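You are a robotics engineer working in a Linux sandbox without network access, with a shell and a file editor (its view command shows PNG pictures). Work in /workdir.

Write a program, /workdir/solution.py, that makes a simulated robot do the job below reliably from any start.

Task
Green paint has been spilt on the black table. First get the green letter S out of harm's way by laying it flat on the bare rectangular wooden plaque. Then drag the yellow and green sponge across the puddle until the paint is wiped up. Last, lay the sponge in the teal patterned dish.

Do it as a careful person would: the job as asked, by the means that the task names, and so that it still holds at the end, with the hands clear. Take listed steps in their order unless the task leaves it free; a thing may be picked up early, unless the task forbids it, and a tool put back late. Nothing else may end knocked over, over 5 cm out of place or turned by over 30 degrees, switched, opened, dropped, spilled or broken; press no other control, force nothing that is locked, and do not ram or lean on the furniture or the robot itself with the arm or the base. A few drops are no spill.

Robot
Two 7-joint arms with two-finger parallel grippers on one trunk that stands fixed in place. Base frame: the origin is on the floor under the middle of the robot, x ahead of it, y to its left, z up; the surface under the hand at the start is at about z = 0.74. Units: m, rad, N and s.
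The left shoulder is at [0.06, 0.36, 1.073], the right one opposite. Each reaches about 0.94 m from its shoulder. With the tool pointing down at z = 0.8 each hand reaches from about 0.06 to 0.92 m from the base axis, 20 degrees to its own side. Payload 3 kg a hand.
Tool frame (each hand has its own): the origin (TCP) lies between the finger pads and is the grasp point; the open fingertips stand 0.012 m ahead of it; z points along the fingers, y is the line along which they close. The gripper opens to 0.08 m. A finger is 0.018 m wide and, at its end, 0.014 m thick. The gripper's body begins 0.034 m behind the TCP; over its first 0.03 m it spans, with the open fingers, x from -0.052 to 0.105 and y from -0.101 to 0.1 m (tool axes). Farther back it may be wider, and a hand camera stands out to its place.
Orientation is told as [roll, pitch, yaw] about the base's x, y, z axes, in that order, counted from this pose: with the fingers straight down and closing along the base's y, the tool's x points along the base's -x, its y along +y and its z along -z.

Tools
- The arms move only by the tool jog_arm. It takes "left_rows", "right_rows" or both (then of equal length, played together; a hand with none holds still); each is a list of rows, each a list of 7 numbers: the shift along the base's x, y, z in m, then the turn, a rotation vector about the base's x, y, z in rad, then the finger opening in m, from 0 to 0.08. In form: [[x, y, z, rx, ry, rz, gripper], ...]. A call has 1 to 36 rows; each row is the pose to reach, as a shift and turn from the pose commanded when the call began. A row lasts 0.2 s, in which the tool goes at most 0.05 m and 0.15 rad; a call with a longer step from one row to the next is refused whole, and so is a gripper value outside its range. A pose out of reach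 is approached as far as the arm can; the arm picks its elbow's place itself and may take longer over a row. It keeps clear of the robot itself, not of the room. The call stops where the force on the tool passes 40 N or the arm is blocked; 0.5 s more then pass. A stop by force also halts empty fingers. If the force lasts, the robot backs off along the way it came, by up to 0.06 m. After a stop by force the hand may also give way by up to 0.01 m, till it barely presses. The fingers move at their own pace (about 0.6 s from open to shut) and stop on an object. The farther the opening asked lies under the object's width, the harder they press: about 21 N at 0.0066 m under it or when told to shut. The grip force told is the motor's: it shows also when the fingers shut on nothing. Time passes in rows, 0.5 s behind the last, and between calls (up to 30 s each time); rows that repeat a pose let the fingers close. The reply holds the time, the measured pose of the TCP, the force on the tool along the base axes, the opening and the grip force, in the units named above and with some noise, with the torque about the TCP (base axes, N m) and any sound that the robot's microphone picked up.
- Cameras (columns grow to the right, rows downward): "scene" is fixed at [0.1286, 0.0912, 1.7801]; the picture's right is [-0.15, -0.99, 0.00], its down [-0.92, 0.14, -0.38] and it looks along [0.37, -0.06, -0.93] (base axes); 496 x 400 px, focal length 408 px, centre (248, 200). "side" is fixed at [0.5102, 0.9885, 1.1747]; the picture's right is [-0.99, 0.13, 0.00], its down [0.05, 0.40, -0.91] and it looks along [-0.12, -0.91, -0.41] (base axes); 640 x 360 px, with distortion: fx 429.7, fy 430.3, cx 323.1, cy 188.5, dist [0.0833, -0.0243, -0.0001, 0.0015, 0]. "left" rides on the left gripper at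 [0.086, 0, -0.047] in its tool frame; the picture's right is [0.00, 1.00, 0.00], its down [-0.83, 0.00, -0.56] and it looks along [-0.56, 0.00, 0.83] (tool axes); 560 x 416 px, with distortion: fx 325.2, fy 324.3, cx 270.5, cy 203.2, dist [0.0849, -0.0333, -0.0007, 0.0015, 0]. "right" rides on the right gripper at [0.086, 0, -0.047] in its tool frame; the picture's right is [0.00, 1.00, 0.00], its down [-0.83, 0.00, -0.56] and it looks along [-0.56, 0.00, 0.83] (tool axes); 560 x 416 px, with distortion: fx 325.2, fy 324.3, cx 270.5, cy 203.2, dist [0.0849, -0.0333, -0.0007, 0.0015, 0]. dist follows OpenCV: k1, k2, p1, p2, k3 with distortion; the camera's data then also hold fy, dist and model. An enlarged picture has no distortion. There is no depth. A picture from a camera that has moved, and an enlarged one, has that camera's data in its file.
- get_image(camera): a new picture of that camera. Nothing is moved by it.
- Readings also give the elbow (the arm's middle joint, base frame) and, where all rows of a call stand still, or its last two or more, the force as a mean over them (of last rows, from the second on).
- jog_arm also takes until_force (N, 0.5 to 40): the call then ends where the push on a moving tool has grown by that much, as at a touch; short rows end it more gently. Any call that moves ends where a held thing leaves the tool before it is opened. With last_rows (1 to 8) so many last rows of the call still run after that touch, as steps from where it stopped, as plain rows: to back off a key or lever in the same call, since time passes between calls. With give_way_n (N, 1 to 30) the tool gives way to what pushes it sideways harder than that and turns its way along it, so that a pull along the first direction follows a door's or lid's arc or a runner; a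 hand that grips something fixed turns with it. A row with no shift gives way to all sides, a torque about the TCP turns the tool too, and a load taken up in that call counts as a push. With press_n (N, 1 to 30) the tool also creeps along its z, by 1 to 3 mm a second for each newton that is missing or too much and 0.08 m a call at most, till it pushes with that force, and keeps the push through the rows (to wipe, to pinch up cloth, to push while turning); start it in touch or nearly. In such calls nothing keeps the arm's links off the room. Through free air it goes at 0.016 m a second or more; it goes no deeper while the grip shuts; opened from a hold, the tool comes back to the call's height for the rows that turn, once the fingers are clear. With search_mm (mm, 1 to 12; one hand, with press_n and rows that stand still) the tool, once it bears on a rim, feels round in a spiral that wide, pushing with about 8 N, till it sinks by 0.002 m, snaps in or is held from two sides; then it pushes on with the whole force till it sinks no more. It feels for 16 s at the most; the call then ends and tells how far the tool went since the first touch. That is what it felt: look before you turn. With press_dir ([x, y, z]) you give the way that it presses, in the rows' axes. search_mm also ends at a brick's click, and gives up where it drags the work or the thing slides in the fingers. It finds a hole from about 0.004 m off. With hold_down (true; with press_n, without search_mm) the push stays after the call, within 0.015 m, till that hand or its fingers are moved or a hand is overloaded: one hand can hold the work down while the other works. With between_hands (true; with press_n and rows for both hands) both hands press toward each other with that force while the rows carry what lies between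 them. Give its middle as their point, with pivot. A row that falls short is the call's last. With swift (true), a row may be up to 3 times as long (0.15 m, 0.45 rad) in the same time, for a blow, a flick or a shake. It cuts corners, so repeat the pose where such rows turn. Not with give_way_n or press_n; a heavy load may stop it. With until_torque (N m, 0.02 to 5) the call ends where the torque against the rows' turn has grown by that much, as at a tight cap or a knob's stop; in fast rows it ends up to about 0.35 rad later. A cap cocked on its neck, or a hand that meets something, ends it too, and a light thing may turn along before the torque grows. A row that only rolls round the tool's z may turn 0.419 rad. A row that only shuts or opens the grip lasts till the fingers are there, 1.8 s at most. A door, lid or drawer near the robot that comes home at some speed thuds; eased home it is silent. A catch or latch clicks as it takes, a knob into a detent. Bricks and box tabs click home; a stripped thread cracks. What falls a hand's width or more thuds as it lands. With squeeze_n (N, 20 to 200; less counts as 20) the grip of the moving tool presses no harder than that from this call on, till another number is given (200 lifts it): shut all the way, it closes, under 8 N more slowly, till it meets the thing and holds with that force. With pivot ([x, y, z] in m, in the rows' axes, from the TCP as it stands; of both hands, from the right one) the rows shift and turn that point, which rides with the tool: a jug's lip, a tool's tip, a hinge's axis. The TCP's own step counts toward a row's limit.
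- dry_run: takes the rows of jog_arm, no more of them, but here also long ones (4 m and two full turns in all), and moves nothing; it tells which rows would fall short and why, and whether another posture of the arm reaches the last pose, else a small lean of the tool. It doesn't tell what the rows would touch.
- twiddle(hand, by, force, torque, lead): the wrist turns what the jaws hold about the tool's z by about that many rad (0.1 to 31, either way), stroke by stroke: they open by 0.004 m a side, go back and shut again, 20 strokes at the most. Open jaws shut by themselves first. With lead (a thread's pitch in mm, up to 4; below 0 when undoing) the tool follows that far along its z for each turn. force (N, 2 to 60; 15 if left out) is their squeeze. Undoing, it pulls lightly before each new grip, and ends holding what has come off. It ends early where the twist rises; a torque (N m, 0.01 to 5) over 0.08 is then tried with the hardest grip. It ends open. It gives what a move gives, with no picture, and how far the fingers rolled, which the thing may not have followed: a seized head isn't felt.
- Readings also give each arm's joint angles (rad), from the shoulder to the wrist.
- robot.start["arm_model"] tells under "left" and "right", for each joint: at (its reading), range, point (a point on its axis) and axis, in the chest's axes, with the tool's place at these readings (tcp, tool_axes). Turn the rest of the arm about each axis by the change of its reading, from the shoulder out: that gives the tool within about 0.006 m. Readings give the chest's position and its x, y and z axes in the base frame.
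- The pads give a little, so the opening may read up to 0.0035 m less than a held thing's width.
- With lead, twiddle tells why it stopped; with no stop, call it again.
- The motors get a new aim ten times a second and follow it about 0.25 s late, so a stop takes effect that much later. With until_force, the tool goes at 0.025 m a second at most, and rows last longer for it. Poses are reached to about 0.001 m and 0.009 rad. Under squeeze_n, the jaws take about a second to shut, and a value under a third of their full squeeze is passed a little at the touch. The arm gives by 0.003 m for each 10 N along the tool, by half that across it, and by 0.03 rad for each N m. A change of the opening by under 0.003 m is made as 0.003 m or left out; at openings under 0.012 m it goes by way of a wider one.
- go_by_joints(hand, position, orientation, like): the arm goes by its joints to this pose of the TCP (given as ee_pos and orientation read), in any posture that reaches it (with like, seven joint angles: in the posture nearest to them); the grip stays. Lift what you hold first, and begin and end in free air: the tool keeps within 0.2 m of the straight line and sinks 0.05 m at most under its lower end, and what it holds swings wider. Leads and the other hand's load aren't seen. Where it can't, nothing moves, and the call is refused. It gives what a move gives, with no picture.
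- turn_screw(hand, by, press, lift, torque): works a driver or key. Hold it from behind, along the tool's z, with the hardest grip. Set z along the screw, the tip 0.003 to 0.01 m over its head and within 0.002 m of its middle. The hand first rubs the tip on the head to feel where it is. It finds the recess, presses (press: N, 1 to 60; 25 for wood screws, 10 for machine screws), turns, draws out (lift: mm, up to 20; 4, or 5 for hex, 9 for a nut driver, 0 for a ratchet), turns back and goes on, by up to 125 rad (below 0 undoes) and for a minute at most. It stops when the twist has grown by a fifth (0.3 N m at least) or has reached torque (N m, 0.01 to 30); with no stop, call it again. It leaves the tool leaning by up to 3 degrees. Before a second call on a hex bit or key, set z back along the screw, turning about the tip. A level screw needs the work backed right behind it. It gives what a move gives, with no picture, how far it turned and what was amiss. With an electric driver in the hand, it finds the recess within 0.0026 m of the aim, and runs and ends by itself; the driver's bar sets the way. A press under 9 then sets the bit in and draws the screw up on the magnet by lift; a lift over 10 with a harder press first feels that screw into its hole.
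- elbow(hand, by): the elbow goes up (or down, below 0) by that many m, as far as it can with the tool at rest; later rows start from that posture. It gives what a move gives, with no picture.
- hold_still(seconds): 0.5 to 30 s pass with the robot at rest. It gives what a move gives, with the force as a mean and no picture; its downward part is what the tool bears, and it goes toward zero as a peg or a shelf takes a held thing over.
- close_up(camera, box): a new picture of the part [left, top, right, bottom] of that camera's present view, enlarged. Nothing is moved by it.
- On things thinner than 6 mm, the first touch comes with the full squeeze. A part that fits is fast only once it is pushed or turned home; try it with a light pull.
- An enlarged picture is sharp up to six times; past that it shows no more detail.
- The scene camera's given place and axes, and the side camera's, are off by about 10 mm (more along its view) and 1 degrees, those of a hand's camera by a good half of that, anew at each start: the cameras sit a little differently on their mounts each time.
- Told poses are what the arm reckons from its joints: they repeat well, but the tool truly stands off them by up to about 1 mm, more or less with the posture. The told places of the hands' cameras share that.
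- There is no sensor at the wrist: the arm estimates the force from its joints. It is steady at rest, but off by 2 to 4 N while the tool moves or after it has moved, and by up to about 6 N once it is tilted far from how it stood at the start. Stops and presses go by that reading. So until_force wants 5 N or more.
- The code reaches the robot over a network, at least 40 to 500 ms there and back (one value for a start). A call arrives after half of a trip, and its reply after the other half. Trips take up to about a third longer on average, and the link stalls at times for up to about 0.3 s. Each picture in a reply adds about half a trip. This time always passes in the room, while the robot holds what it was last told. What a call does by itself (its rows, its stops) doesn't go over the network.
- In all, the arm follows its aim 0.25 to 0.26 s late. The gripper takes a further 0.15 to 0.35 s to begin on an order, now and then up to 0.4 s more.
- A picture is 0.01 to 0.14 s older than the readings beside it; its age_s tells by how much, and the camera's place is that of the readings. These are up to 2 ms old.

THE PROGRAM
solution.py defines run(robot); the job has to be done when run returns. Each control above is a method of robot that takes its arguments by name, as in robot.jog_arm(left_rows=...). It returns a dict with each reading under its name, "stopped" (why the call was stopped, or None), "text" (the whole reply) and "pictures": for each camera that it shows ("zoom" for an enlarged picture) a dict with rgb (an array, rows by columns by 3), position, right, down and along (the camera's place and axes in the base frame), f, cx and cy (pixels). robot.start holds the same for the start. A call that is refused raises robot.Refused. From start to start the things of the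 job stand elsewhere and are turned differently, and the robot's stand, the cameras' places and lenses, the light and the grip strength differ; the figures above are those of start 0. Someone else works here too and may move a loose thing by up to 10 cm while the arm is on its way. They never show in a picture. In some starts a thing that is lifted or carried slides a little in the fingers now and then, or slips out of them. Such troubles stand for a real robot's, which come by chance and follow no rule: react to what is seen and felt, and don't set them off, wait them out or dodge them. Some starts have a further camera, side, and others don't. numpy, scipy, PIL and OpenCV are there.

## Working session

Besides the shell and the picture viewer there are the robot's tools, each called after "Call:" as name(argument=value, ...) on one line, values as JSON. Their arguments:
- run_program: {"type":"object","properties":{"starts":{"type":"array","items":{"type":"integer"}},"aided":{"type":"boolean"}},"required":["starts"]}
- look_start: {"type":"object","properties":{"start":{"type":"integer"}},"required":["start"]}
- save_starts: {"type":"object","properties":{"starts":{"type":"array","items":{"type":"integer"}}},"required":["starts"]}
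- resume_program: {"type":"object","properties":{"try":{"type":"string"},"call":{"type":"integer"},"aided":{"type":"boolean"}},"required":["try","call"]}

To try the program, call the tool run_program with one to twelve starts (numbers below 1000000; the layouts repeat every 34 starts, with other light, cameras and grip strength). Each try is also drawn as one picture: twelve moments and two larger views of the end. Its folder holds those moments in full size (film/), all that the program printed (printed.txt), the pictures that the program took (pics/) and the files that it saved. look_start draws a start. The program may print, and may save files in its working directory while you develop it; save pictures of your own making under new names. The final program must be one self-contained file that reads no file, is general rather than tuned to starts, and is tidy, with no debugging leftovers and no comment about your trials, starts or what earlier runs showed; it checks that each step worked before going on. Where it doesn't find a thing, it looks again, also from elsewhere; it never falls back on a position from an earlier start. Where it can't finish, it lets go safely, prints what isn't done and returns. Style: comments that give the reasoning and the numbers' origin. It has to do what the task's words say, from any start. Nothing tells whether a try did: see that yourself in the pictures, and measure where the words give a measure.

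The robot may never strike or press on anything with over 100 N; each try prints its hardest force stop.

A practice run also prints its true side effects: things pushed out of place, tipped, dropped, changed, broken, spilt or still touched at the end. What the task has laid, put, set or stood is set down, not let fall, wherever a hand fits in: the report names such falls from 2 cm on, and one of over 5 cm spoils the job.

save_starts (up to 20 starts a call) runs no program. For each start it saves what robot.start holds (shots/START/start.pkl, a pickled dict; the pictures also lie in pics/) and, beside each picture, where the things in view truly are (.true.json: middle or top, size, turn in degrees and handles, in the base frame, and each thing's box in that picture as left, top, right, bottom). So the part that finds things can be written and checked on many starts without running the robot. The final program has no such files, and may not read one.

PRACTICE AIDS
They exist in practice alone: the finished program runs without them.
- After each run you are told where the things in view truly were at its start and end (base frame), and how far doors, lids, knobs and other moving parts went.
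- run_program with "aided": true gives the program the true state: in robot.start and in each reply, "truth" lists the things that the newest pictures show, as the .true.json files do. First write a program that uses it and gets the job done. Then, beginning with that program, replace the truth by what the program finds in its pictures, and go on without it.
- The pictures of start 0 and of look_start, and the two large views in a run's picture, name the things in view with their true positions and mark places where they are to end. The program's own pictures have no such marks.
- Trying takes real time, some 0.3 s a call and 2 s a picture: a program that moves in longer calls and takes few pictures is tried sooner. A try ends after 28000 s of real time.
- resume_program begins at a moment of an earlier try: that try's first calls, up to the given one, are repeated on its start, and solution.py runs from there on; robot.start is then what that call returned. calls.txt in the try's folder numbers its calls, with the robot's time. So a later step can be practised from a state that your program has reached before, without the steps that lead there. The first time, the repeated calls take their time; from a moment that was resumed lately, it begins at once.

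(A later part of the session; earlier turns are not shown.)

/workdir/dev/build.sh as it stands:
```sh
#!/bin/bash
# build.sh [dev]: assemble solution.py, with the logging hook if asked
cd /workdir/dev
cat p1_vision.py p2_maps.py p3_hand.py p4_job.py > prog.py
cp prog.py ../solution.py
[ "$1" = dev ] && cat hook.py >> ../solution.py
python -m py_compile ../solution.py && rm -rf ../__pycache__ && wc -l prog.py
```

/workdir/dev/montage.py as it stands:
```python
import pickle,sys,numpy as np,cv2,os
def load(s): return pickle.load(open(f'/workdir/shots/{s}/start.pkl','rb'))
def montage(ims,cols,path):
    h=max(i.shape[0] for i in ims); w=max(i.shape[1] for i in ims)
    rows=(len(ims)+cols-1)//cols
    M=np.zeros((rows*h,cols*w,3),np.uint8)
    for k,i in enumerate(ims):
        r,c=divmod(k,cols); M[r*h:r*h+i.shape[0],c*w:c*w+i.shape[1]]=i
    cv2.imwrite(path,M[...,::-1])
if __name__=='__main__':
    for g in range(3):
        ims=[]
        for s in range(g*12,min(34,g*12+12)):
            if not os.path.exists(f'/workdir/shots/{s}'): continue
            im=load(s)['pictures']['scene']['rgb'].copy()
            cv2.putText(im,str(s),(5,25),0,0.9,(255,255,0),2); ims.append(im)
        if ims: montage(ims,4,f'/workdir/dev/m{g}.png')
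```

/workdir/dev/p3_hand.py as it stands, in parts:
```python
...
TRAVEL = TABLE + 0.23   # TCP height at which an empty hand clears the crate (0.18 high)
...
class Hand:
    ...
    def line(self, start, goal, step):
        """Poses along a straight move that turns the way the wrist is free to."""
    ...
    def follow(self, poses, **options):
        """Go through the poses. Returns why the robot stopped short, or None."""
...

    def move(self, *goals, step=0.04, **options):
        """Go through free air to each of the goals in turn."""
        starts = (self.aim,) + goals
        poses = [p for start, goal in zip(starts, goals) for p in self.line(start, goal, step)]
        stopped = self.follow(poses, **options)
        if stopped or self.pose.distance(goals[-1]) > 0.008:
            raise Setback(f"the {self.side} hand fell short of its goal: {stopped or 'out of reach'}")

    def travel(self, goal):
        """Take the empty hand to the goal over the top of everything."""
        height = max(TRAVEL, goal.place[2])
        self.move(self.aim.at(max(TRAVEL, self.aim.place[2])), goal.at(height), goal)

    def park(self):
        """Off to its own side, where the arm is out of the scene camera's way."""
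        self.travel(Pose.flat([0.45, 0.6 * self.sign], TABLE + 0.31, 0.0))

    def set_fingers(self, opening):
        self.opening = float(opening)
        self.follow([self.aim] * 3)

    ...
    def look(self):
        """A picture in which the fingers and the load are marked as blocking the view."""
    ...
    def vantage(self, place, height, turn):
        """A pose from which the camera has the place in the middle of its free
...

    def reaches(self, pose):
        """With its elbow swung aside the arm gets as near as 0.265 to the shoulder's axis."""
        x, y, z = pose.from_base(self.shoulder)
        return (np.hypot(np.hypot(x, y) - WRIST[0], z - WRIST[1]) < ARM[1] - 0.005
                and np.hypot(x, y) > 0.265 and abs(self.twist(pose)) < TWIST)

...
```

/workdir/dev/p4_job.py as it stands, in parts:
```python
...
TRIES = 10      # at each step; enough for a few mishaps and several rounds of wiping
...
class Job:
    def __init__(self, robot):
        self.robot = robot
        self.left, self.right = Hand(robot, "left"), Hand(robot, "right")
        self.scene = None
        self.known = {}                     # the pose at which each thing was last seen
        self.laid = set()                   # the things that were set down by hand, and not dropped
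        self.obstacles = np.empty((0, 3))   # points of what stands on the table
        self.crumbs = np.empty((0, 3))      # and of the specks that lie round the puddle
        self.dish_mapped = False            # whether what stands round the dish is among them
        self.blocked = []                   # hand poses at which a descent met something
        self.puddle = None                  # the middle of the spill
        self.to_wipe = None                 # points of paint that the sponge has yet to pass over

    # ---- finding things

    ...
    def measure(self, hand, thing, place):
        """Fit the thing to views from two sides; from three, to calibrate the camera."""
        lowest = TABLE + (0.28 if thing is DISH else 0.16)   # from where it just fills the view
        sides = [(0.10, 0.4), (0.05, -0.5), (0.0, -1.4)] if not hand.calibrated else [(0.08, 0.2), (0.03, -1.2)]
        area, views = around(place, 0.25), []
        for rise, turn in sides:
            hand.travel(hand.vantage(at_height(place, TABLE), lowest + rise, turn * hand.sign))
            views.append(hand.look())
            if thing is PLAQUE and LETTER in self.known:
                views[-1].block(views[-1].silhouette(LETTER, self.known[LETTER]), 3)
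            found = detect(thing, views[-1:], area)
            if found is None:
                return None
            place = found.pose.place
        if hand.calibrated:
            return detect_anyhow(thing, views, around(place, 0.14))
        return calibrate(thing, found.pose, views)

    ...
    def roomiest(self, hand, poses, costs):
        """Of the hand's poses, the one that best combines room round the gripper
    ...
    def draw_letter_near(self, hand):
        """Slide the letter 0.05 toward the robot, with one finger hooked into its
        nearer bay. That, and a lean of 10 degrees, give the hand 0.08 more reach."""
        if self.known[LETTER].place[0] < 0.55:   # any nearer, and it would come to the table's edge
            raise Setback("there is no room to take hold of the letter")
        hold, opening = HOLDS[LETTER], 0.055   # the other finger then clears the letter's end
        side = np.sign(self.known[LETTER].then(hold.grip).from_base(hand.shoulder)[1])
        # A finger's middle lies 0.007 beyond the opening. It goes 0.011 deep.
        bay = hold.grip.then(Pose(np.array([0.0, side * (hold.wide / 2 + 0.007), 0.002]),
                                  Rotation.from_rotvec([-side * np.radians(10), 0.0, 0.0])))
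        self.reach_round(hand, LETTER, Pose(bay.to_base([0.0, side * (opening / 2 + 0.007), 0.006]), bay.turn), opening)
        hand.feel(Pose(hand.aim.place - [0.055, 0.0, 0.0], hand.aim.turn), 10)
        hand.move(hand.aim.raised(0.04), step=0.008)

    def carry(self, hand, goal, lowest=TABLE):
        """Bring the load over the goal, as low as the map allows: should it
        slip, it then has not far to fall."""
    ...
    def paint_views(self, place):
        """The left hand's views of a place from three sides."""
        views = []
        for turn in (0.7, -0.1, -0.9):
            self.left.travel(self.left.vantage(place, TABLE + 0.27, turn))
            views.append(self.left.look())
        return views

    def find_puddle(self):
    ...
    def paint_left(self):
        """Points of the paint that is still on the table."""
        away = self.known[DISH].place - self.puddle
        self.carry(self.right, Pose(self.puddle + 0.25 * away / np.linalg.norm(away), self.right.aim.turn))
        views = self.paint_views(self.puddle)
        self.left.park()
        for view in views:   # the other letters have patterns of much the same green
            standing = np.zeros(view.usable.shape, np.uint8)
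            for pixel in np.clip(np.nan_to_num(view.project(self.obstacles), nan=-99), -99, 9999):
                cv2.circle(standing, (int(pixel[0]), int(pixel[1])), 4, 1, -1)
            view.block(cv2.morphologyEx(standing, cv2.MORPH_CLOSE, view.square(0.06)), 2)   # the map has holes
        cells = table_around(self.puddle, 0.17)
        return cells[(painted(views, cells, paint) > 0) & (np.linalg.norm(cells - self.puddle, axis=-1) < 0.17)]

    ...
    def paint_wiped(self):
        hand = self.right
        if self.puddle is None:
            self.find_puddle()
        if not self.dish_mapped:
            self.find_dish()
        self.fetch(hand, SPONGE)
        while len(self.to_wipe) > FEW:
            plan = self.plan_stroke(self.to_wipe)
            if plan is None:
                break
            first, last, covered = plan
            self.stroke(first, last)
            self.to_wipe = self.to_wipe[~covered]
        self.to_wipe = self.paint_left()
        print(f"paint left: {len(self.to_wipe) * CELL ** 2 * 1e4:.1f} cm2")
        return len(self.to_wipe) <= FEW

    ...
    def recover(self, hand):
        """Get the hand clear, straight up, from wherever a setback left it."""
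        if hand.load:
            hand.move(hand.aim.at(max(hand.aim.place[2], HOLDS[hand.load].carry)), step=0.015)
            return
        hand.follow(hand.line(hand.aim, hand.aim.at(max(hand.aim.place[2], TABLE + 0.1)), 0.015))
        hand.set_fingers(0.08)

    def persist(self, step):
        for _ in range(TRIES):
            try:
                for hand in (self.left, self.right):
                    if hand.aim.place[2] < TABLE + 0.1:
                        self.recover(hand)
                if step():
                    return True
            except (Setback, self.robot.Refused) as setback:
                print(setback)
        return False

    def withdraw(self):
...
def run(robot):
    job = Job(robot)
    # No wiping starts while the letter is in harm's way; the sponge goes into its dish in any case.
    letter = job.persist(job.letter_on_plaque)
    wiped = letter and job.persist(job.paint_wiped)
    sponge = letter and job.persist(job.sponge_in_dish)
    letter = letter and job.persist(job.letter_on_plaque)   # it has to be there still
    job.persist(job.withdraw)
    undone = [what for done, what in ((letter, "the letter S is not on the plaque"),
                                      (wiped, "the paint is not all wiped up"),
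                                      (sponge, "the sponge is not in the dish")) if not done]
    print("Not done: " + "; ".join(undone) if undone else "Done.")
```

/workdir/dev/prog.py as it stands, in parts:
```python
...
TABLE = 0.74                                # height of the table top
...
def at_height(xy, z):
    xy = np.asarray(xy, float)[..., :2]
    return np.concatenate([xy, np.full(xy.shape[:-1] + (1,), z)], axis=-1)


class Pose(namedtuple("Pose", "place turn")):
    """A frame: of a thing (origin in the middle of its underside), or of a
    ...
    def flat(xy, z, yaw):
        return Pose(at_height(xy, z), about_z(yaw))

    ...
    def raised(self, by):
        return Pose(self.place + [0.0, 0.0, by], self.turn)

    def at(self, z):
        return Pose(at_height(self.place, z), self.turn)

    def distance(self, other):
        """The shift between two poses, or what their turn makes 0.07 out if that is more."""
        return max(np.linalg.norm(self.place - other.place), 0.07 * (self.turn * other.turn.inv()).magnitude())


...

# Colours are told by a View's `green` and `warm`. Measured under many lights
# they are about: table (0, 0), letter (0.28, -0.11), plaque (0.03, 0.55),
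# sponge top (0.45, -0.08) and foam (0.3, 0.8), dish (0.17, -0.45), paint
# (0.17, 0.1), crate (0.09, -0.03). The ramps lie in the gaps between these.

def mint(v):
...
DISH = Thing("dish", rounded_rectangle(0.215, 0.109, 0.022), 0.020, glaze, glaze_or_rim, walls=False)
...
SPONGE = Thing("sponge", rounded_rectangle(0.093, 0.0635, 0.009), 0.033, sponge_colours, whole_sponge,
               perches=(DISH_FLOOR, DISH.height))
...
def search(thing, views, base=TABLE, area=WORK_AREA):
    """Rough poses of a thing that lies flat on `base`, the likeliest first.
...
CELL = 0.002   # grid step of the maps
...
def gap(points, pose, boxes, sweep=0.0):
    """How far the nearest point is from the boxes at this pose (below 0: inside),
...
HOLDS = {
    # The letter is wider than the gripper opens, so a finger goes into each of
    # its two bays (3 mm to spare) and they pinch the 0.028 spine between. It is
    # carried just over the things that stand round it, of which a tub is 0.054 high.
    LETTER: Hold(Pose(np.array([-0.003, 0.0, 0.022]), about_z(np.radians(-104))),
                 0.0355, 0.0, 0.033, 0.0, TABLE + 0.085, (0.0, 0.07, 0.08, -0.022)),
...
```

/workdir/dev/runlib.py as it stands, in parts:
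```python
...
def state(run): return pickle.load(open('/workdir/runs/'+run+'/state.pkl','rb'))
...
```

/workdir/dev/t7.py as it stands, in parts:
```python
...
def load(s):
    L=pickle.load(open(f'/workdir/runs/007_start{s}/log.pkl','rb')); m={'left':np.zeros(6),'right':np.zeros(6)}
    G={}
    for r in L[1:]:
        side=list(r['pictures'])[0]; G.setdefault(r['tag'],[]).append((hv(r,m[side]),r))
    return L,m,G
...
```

View /workdir/runs/018_start74/film.png

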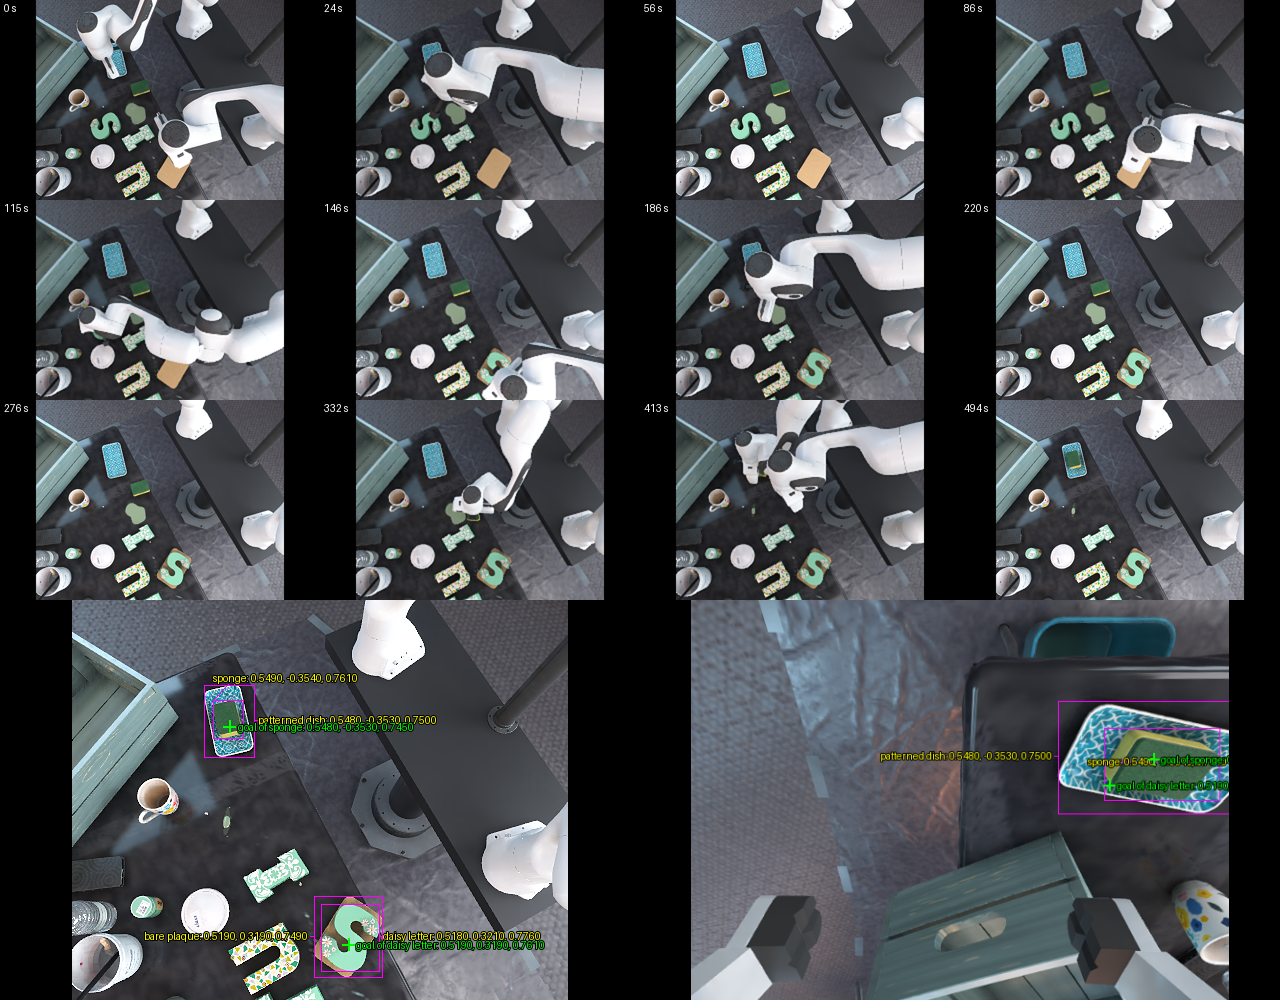

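```bash
cd /workdir/dev; cat runlib.py | head -60; cat > t_x.py <<'EOF'
import pickle,glob,json,re,numpy as np
import prog as P
seen={}
for d in sorted(glob.glob('/workdir/runs/*/state.pkl')):
    s=int(re.search(r'start(\d+)',d).group(1)); st=pickle.load(open(d,'rb'))
    if st.get('puddle') is not None: seen[s%34]=st['puddle']
for k in range(34):
    t=json.load(open(glob.glob(f'/workdir/shots/{k}/pics/*scene*.true.json')[0]))
    t=t if isinstance(t,list) else t.get('things',t)
    g={x['name']:x for x in t}
    print(k, 'dish',g.get('patterned dish',{}).get('centre'),'sponge',g.get('sponge',{}).get('centre'),'puddle',np.round(seen.get(k,[np.nan]*2)[:2],3))
EOF
python t_x.py
```

```text
import sys,glob,json,pickle,re
sys.path.insert(0,'/workdir/dev')
import numpy as np, cv2
from montage import montage
def pics(run):
    """call number -> picture dict"""
    d='/workdir/runs/'+run
    calls=[int(l.split()[0]) for l in open(d+'/calls.txt') if 'get_image' in l or 'close_up' in l]
    fs=sorted(f for f in glob.glob(d+'/pics/*.png') if not f.split('/')[-1].startswith('000'))
    out={}
    for n,f in zip(calls[-len(fs):],fs):
        p=json.load(open(f[:-4]+'.json')); p={k:(np.array(v) if isinstance(v,list) else v) for k,v in p.items()}
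        p['rgb']=cv2.imread(f)[...,::-1].copy(); p['cam']=f[:-4].split('_')[-1]; out[n]=p
    return out
def state(run): return pickle.load(open('/workdir/runs/'+run+'/state.pkl','rb'))
def label(im,t):
    im=im.copy(); cv2.putText(im,str(t),(5,20),0,0.6,(255,255,0),2); return im
def overlay(thing,pose,v,zoom=2,size=140):
    import prog
    e=prog.find_edges(thing,pose,v,.003); m=np.abs(prog.misses(e,pose))<1.0+.001*v.pixels_per_m
    im=cv2.resize((v.picture['rgb']*(.5+.5*v.usable[...,None])).astype(np.uint8),None,fx=zoom,fy=zoom,interpolation=cv2.INTER_CUBIC)
    z=lambda p:(int((p[0]+.5)*zoom),int((p[1]+.5)*zoom))
    for h in (0,thing.height):
        for p in v.project(pose.to_base(prog.at_height(thing.rim,h))): cv2.circle(im,z(p),0,(255,0,255),-1)
    for p,g in zip(e.pixels,m): cv2.circle(im,z(p),1,(255,255,255) if g else (255,0,0),-1)
    c=z(v.project(pose.to_base([0,0,thing.height/2]))); s=size*zoom
    im=cv2.copyMakeBorder(im,s,s,s,s,cv2.BORDER_CONSTANT)
    return im[c[1]:c[1]+2*s,c[0]:c[0]+2*s]
if __name__=='__main__':
    P=pics(sys.argv[1]); montage([label(P[int(n)]['rgb'],n) for n in sys.argv[3:]],int(sys.argv[2]),'/workdir/dev/a.png')
0 dish [0.472, -0.286, 0.75] sponge [0.438, -0.03, 0.756] puddle [0.521 0.08 ]
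1 dish [0.514, -0.388, 0.75] sponge [0.489, -0.09, 0.756] puddle [0.521 0.03 ]
2 dish [0.483, -0.348, 0.75] sponge [0.458, -0.111, 0.756] puddle [0.521 0.079]
3 dish [0.4, -0.325, 0.75] sponge [0.372, -0.119, 0.756] puddle [0.47 0.03]
4 dish [0.471, -0.422, 0.75] sponge [0.511, -0.165, 0.756] puddle [0.521 0.03 ]
5 dish [0.445, -0.286, 0.75] sponge [0.512, -0.115, 0.756] puddle [0.52  0.031]
6 dish [0.548, -0.353, 0.75] sponge [0.489, -0.134, 0.756] puddle [ 0.57  -0.019]
7 dish [0.502, -0.337, 0.75] sponge [0.426, -0.094, 0.756] puddle [0.518 0.034]
8 dish [0.459, -0.39, 0.75] sponge [0.429, -0.142, 0.756] puddle [0.469 0.032]
9 dish None sponge [0.349, -0.122, 0.756] puddle [0.42  0.027]
10 dish [0.561, -0.38, 0.75] sponge [0.594, -0.173, 0.756] puddle [0.57 0.03]
11 dish [0.474, -0.271, 0.75] sponge [0.517, -0.118, 0.756] puddle [0.521 0.08 ]
12 dish [0.487, -0.433, 0.75] sponge [0.476, -0.192, 0.756] puddle [ 0.521 -0.02 ]
13 dish [0.467, -0.334, 0.75] sponge [0.472, -0.058, 0.756] puddle [nan nan]
14 dish [0.48, -0.371, 0.75] sponge [0.457, -0.193, 0.756] puddle [0.52 0.03]
15 dish [0.388, -0.376, 0.75] sponge [0.513, -0.169, 0.756] puddle [0.47 0.03]
16 dish [0.478, -0.417, 0.75] sponge [0.447, -0.118, 0.756] puddle [0.521 0.03 ]
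17 dish [0.395, -0.394, 0.75] sponge [0.47, -0.14, 0.756] puddle [0.469 0.027]
18 dish [0.418, -0.323, 0.75] sponge [0.457, -0.108, 0.756] puddle [0.47 0.08]
19 dish [0.465, -0.299, 0.75] sponge [0.411, -0.076, 0.756] puddle [0.471 0.08 ]
20 dish [0.544, -0.373, 0.75] sponge [0.462, -0.129, 0.756] puddle [0.52 0.03]
21 dish [0.471, -0.429, 0.75] sponge [0.469, -0.11, 0.756] puddle [0.521 0.029]
22 dish [0.401, -0.39, 0.75] sponge [0.405, -0.122, 0.756] puddle [0.471 0.03 ]
23 dish None sponge [0.382, -0.149, 0.756] puddle [0.422 0.031]
24 dish [0.484, -0.351, 0.75] sponge [0.454, -0.108, 0.756] puddle [0.52 0.08]
25 dish [0.54, -0.392, 0.75] sponge [0.533, -0.079, 0.756] puddle [0.571 0.08 ]
26 dish [0.453, -0.456, 0.75] sponge [0.41, -0.167, 0.756] puddle [ 0.471 -0.02 ]
27 dish [0.452, -0.498, 0.75] sponge [0.513, -0.164, 0.756] puddle [ 0.521 -0.02 ]
28 dish [0.525, -0.384, 0.75] sponge [0.503, -0.152, 0.756] puddle [0.57  0.029]
29 dish [0.556, -0.384, 0.75] sponge [0.497, -0.146, 0.756] puddle [0.571 0.032]
30 dish [0.47, -0.415, 0.75] sponge [0.511, -0.18, 0.756] puddle [ 0.521 -0.019]
31 dish [0.489, -0.386, 0.75] sponge [0.515, -0.183, 0.756] puddle [0.52 0.03]
32 dish [0.48, -0.304, 0.75] sponge [0.537, -0.09, 0.756] puddle [0.521 0.028]
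33 dish [0.41, -0.347, 0.75] sponge [0.411, -0.137, 0.756] puddle [0.469 0.031]
```

```bash
cd /workdir/dev; cat > t_x.py <<'EOF'
import pickle,glob,json,re,numpy as np
import prog as P
for d in sorted(glob.glob('/workdir/runs/01[2-8]*/dev_log.txt')):
    L=open(d).read().split('\n')
    idx=[i for i,l in enumerate(L) if 'roomiest . right list182' in l]
    if not idx: continue
    i=idx[-1]
    m=re.search(r'P\(([-\d.]+) ([-\d.]+) ([-\d.]+) y([-\d.]+)',L[i])
    if not m: continue
    x,y,z,yaw=map(float,m.groups())
    st=pickle.load(open(d.replace('dev_log.txt','state.pkl'),'rb'))
    zs=[re.search(r'\[([-\d.]+), ([-\d.]+), ([-\d.]+)\]',l).group(3) for l in L[i+1:i+9] if re.match(r'\d+ t',l)][:2]
    pose=P.Pose.flat([x,y],.8,np.radians(yaw))
    print(d.split('/')[3], int(re.search(r'start(\d+)',d).group(1))%34, zs, 'gap %.3f'%P.gap(st['obstacles'],pose,P.BODY+[P.HOLDS[P.SPONGE].box]), 'dist %.2f'%np.linalg.norm(st['puddle'][:2]-[x,y]) if st['puddle'] is not None else '')
EOF
python t_x.py
```

```text
012_start10 10 ['0.9', '0.8995'] gap 0.017 dist 0.37
012_start2 2 ['0.7996', '0.8007'] gap 0.019 dist 0.43
012_start5 5 ['0.7997', '0.8006'] gap 0.024 dist 0.33
012_start8 8 ['0.8995', '0.8993'] gap 0.017 dist 0.40
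012_start9 9 ['0.8101', '0.7995'] gap 0.019 dist 0.40
013_start29 29 ['0.9004', '0.9003'] gap 0.015 dist 0.41
014_start48 14 ['0.8001', '0.8003'] gap 0.019 dist 0.40
014_start49 15 ['0.8003', '0.8003'] gap 0.018 dist 0.41
014_start50 16 ['0.8099', '0.7994'] gap 0.028 dist 0.45
014_start51 17 ['0.8095', '0.7995'] gap 0.018 dist 0.43
014_start52 18 ['0.8101', '0.7998'] gap 0.019 dist 0.41
014_start55 21 ['0.8103', '0.8008'] gap 0.017 dist 0.46
014_start56 22 ['0.8099', '0.7999'] gap 0.018 dist 0.43
014_start58 24 ['0.8006', '0.8011'] gap 0.018 dist 0.43
014_start59 25 ['0.8611', '0.8006'] gap 0.018 dist 0.47
014_start60 26 ['0.8099', '0.8007'] gap 0.017 dist 0.44
014_start61 27 ['0.8102', '0.8003'] gap 0.015 dist 0.48
016_start57 23 ['0.8006', '0.8271'] gap 0.012 dist 0.35
016_start62 28 ['0.85', '0.8006'] gap 0.019 dist 0.41
016_start64 30 ['0.8493', '0.7991'] gap 0.016 dist 0.40
016_start65 31 ['0.8498', '0.7995'] gap 0.020 dist 0.42
016_start66 32 ['0.8493', '0.7999'] gap 0.020 dist 0.34
016_start67 33 ['0.8259', '0.8001'] gap 0.018 dist 0.38
017_start68 0 ['0.8005', '0.8001'] gap 0.025 dist 0.37
017_start71 3 ['0.8', '0.7999'] gap 0.018 dist 0.36
017_start72 4 ['0.8103', '0.8104'] gap 0.017 dist 0.46
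017_start75 7 ['0.7998', '0.9099'] gap 0.018 dist 0.37
017_start79 11 ['0.8007', '0.8006'] gap 0.018 dist 0.35
017_start91 23 ['0.8006', '0.7998'] gap 0.020 dist 0.38
018_start74 6 ['0.7999', '0.8'] gap 0.017 dist 0.34
018_start80 12 ['0.8004', '0.8007'] gap 0.020 dist 0.41
018_start87 19 ['0.8999', '0.9003'] gap 0.018 dist 0.36
```

```bash
cd /workdir/dev; python - <<'EOF'
import re
s=open('p4_job.py').read()
def rep(a,b):
    global s
    assert s.count(a)==1,(s.count(a),a)
    s=s.replace(a,b)
rep('''        away = self.known[DISH].place - self.puddle
        self.carry(self.right, Pose(self.puddle + 0.25 * away / np.linalg.norm(away), self.right.aim.turn))
        views = self.paint_views(self.puddle)
''','''        # The sponge waits toward the dish. The wrists need about 0.28 to pass each other.
        hand, away = self.right, self.known[DISH].place - self.puddle
        place, turns = self.puddle + 0.34 * away / np.linalg.norm(away), np.radians(np.arange(-90, 91, 15))
        poses = [Pose.flat(place, HOLDS[SPONGE].carry, hand.aim.yaw + turn) for turn in turns]
        self.carry(hand, self.roomiest(hand, poses, 0.001 * np.abs(turns)))
        views = self.paint_views(self.puddle)
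''')
rep('''        self.to_wipe = None                 # points of paint that the sponge has yet to pass over
''','''        self.to_wipe = None                 # points of paint that the sponge has yet to pass over
        self.upset = False                  # whether a setback has left the hands just anywhere
''')
rep('''        """Get the hand clear, straight up, from wherever a setback left it."""
        if hand.load:
            hand.move(hand.aim.at(max(hand.aim.place[2], HOLDS[hand.load].carry)), step=0.015)
            return
        hand.follow(hand.line(hand.aim, hand.aim.at(max(hand.aim.place[2], TABLE + 0.1)), 0.015))
        hand.set_fingers(0.08)

    def persist(self, step):
        for _ in range(TRIES):
            try:
                for hand in (self.left, self.right):
                    if hand.aim.place[2] < TABLE + 0.1:
                        self.recover(hand)
                if step():
                    return True
            except (Setback, self.robot.Refused) as setback:
                print(setback)
        return False
''','''        """Get the hand clear, straight up. If it is empty, it also leaves the field to the other."""
        if hand.load:
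            hand.move(hand.aim.at(max(hand.aim.place[2], HOLDS[hand.load].carry)), step=0.015)
            return
        hand.follow(hand.line(hand.aim, hand.aim.at(max(hand.aim.place[2], TABLE + 0.1)), 0.015))
        hand.set_fingers(0.08)
        hand.park()

    def persist(self, step):
        """Repeat the step till it has seen its result. Returns whether it did."""
        for _ in range(TRIES):
            try:
                if self.upset:
                    self.upset = False
                    self.recover(self.left)
                    self.recover(self.right)
                if step():
                    return True
            except (Setback, self.robot.Refused) as setback:
                print(setback)
                self.upset = True
        return False
''')
rep('''        hand.move(hand.aim.raised(0.04), step=0.008)

    def carry(''','''        hand.move(hand.aim.raised(0.04), step=0.008)
        hand.set_fingers(0.08)

    def carry(''')
rep('''            self.left.travel(self.left.vantage(place, TABLE + 0.27, turn))
            views.append(self.left.look())
        return views
''','''            views.append(self.left.look_at(place, TABLE + 0.27, turn))
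        return views
''')
rep('''        views = []
        for turn in (0.7, -0.1, -0.9):
            views.append(self.left.look_at(place, TABLE + 0.27, turn))
        return views
''','''        return [self.left.look_at(place, TABLE + 0.27, turn) for turn in (0.7, -0.1, -0.9)]
''')
rep('''            hand.travel(hand.vantage(at_height(place, TABLE), lowest + rise, turn * hand.sign))
            views.append(hand.look())
''','''            views.append(hand.look_at(at_height(place, TABLE), lowest + rise, turn * hand.sign))
''')
open('p4_job.py','w').write(s)
s=open('p3_hand.py').read()
rep('''    def move(self, *goals, step=0.04, **options):
        """Go through free air to each of the goals in turn."""
        starts = (self.aim,) + goals
        poses = [p for start, goal in zip(starts, goals) for p in self.line(start, goal, step)]
        stopped = self.follow(poses, **options)
        if stopped or self.pose.distance(goals[-1]) > 0.008:
''','''    def move(self, *goals, step=0.04, slack=0.008):
        """Go through free air to each of the goals in turn, and to within `slack` of the last."""
        starts = (self.aim,) + goals
        stopped = self.follow([p for start, goal in zip(starts, goals) for p in self.line(start, goal, step)])
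        if stopped or self.pose.distance(goals[-1]) > slack:
''')
rep('''    def travel(self, goal):
        """Take the empty hand to the goal over the top of everything."""
        height = max(TRAVEL, goal.place[2])
        self.move(self.aim.at(max(TRAVEL, self.aim.place[2])), goal.at(height), goal)
''','''    def travel(self, goal, slack=0.008):
        """Take the empty hand to the goal over the top of everything."""
        height = max(TRAVEL, goal.place[2])
        self.move(self.aim.at(max(TRAVEL, self.aim.place[2])), goal.at(height), goal, slack=slack)
''')
rep('''    def reaches(self, pose):''','''    def look_at(self, place, height, turn):
        """A picture brings its own camera pose, so the vantage needn't be reached exactly."""
        self.travel(self.vantage(place, height, turn), slack=0.06)
        return self.look()

    def reaches(self, pose):''')
open('p3_hand.py','w').write(s)
EOF
grep -n "hand.move(\|\.move(" p4_job.py | grep -v step= ; ./build.sh dev
```

```text
215:        hand.move(hand.aim.raised(hold.ease))
1169 prog.py
```

```bash
cd /workdir/dev; python - <<'EOF'
def edit(f,pairs):
    s=open(f).read()
    for a,b in pairs:
        assert s.count(a)==1,(s.count(a),a)
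        s=s.replace(a,b)
    open(f,'w').write(s)
edit('p4_job.py',[
('''        hand.move(hand.aim.raised(0.04), step=0.008)
        hand.set_fingers(0.08)

    def carry(''','''        hand.move(hand.aim.raised(0.07), step=0.008)
        hand.set_fingers(0.08)

    def carry('''),
('''        print(f"paint left: {len(self.to_wipe) * CELL ** 2 * 1e4:.1f} cm2")
''',''),
('''    # No wiping starts while the letter is in harm's way; the sponge goes into its dish in any case.
''','''    # Nothing else is begun while the letter is in harm's way. Once it is safe,
    # the sponge goes into its dish even if some paint has to stay.
'''),
])
edit('p1_vision.py',[
('''# Colours are told by a View's `green` and `warm`. Measured under many lights
# they are about: table (0, 0), letter (0.28, -0.11), plaque (0.03, 0.55),
# sponge top (0.45, -0.08) and foam (0.3, 0.8), dish (0.17, -0.45), paint
# (0.17, 0.1), crate (0.09, -0.03). The ramps lie in the gaps between these.
''','''# Colours are told by a View's `green` and `warm`, which are free of the light's
# strength and cast. They are about: table (0, 0), letter (0.28, -0.11), plaque
# (0.03, 0.55), sponge top (0.45, -0.08) and foam (0.3, 0.8), dish (0.17, -0.45),
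# paint (0.17, 0.1), crate (0.09, -0.03). The ramps lie in the gaps between these.
'''),
])
EOF
./build.sh dev; awk 'length>120{print FILENAME": "FNR": "length}' p[1-4]*.py; python -m pyflakes prog.py 2>&1 | head
```

```text
1169 prog.py
p4_job.py: 332: 121
p4_job.py: 341: 123
python3.13: No module named pyflakes
```

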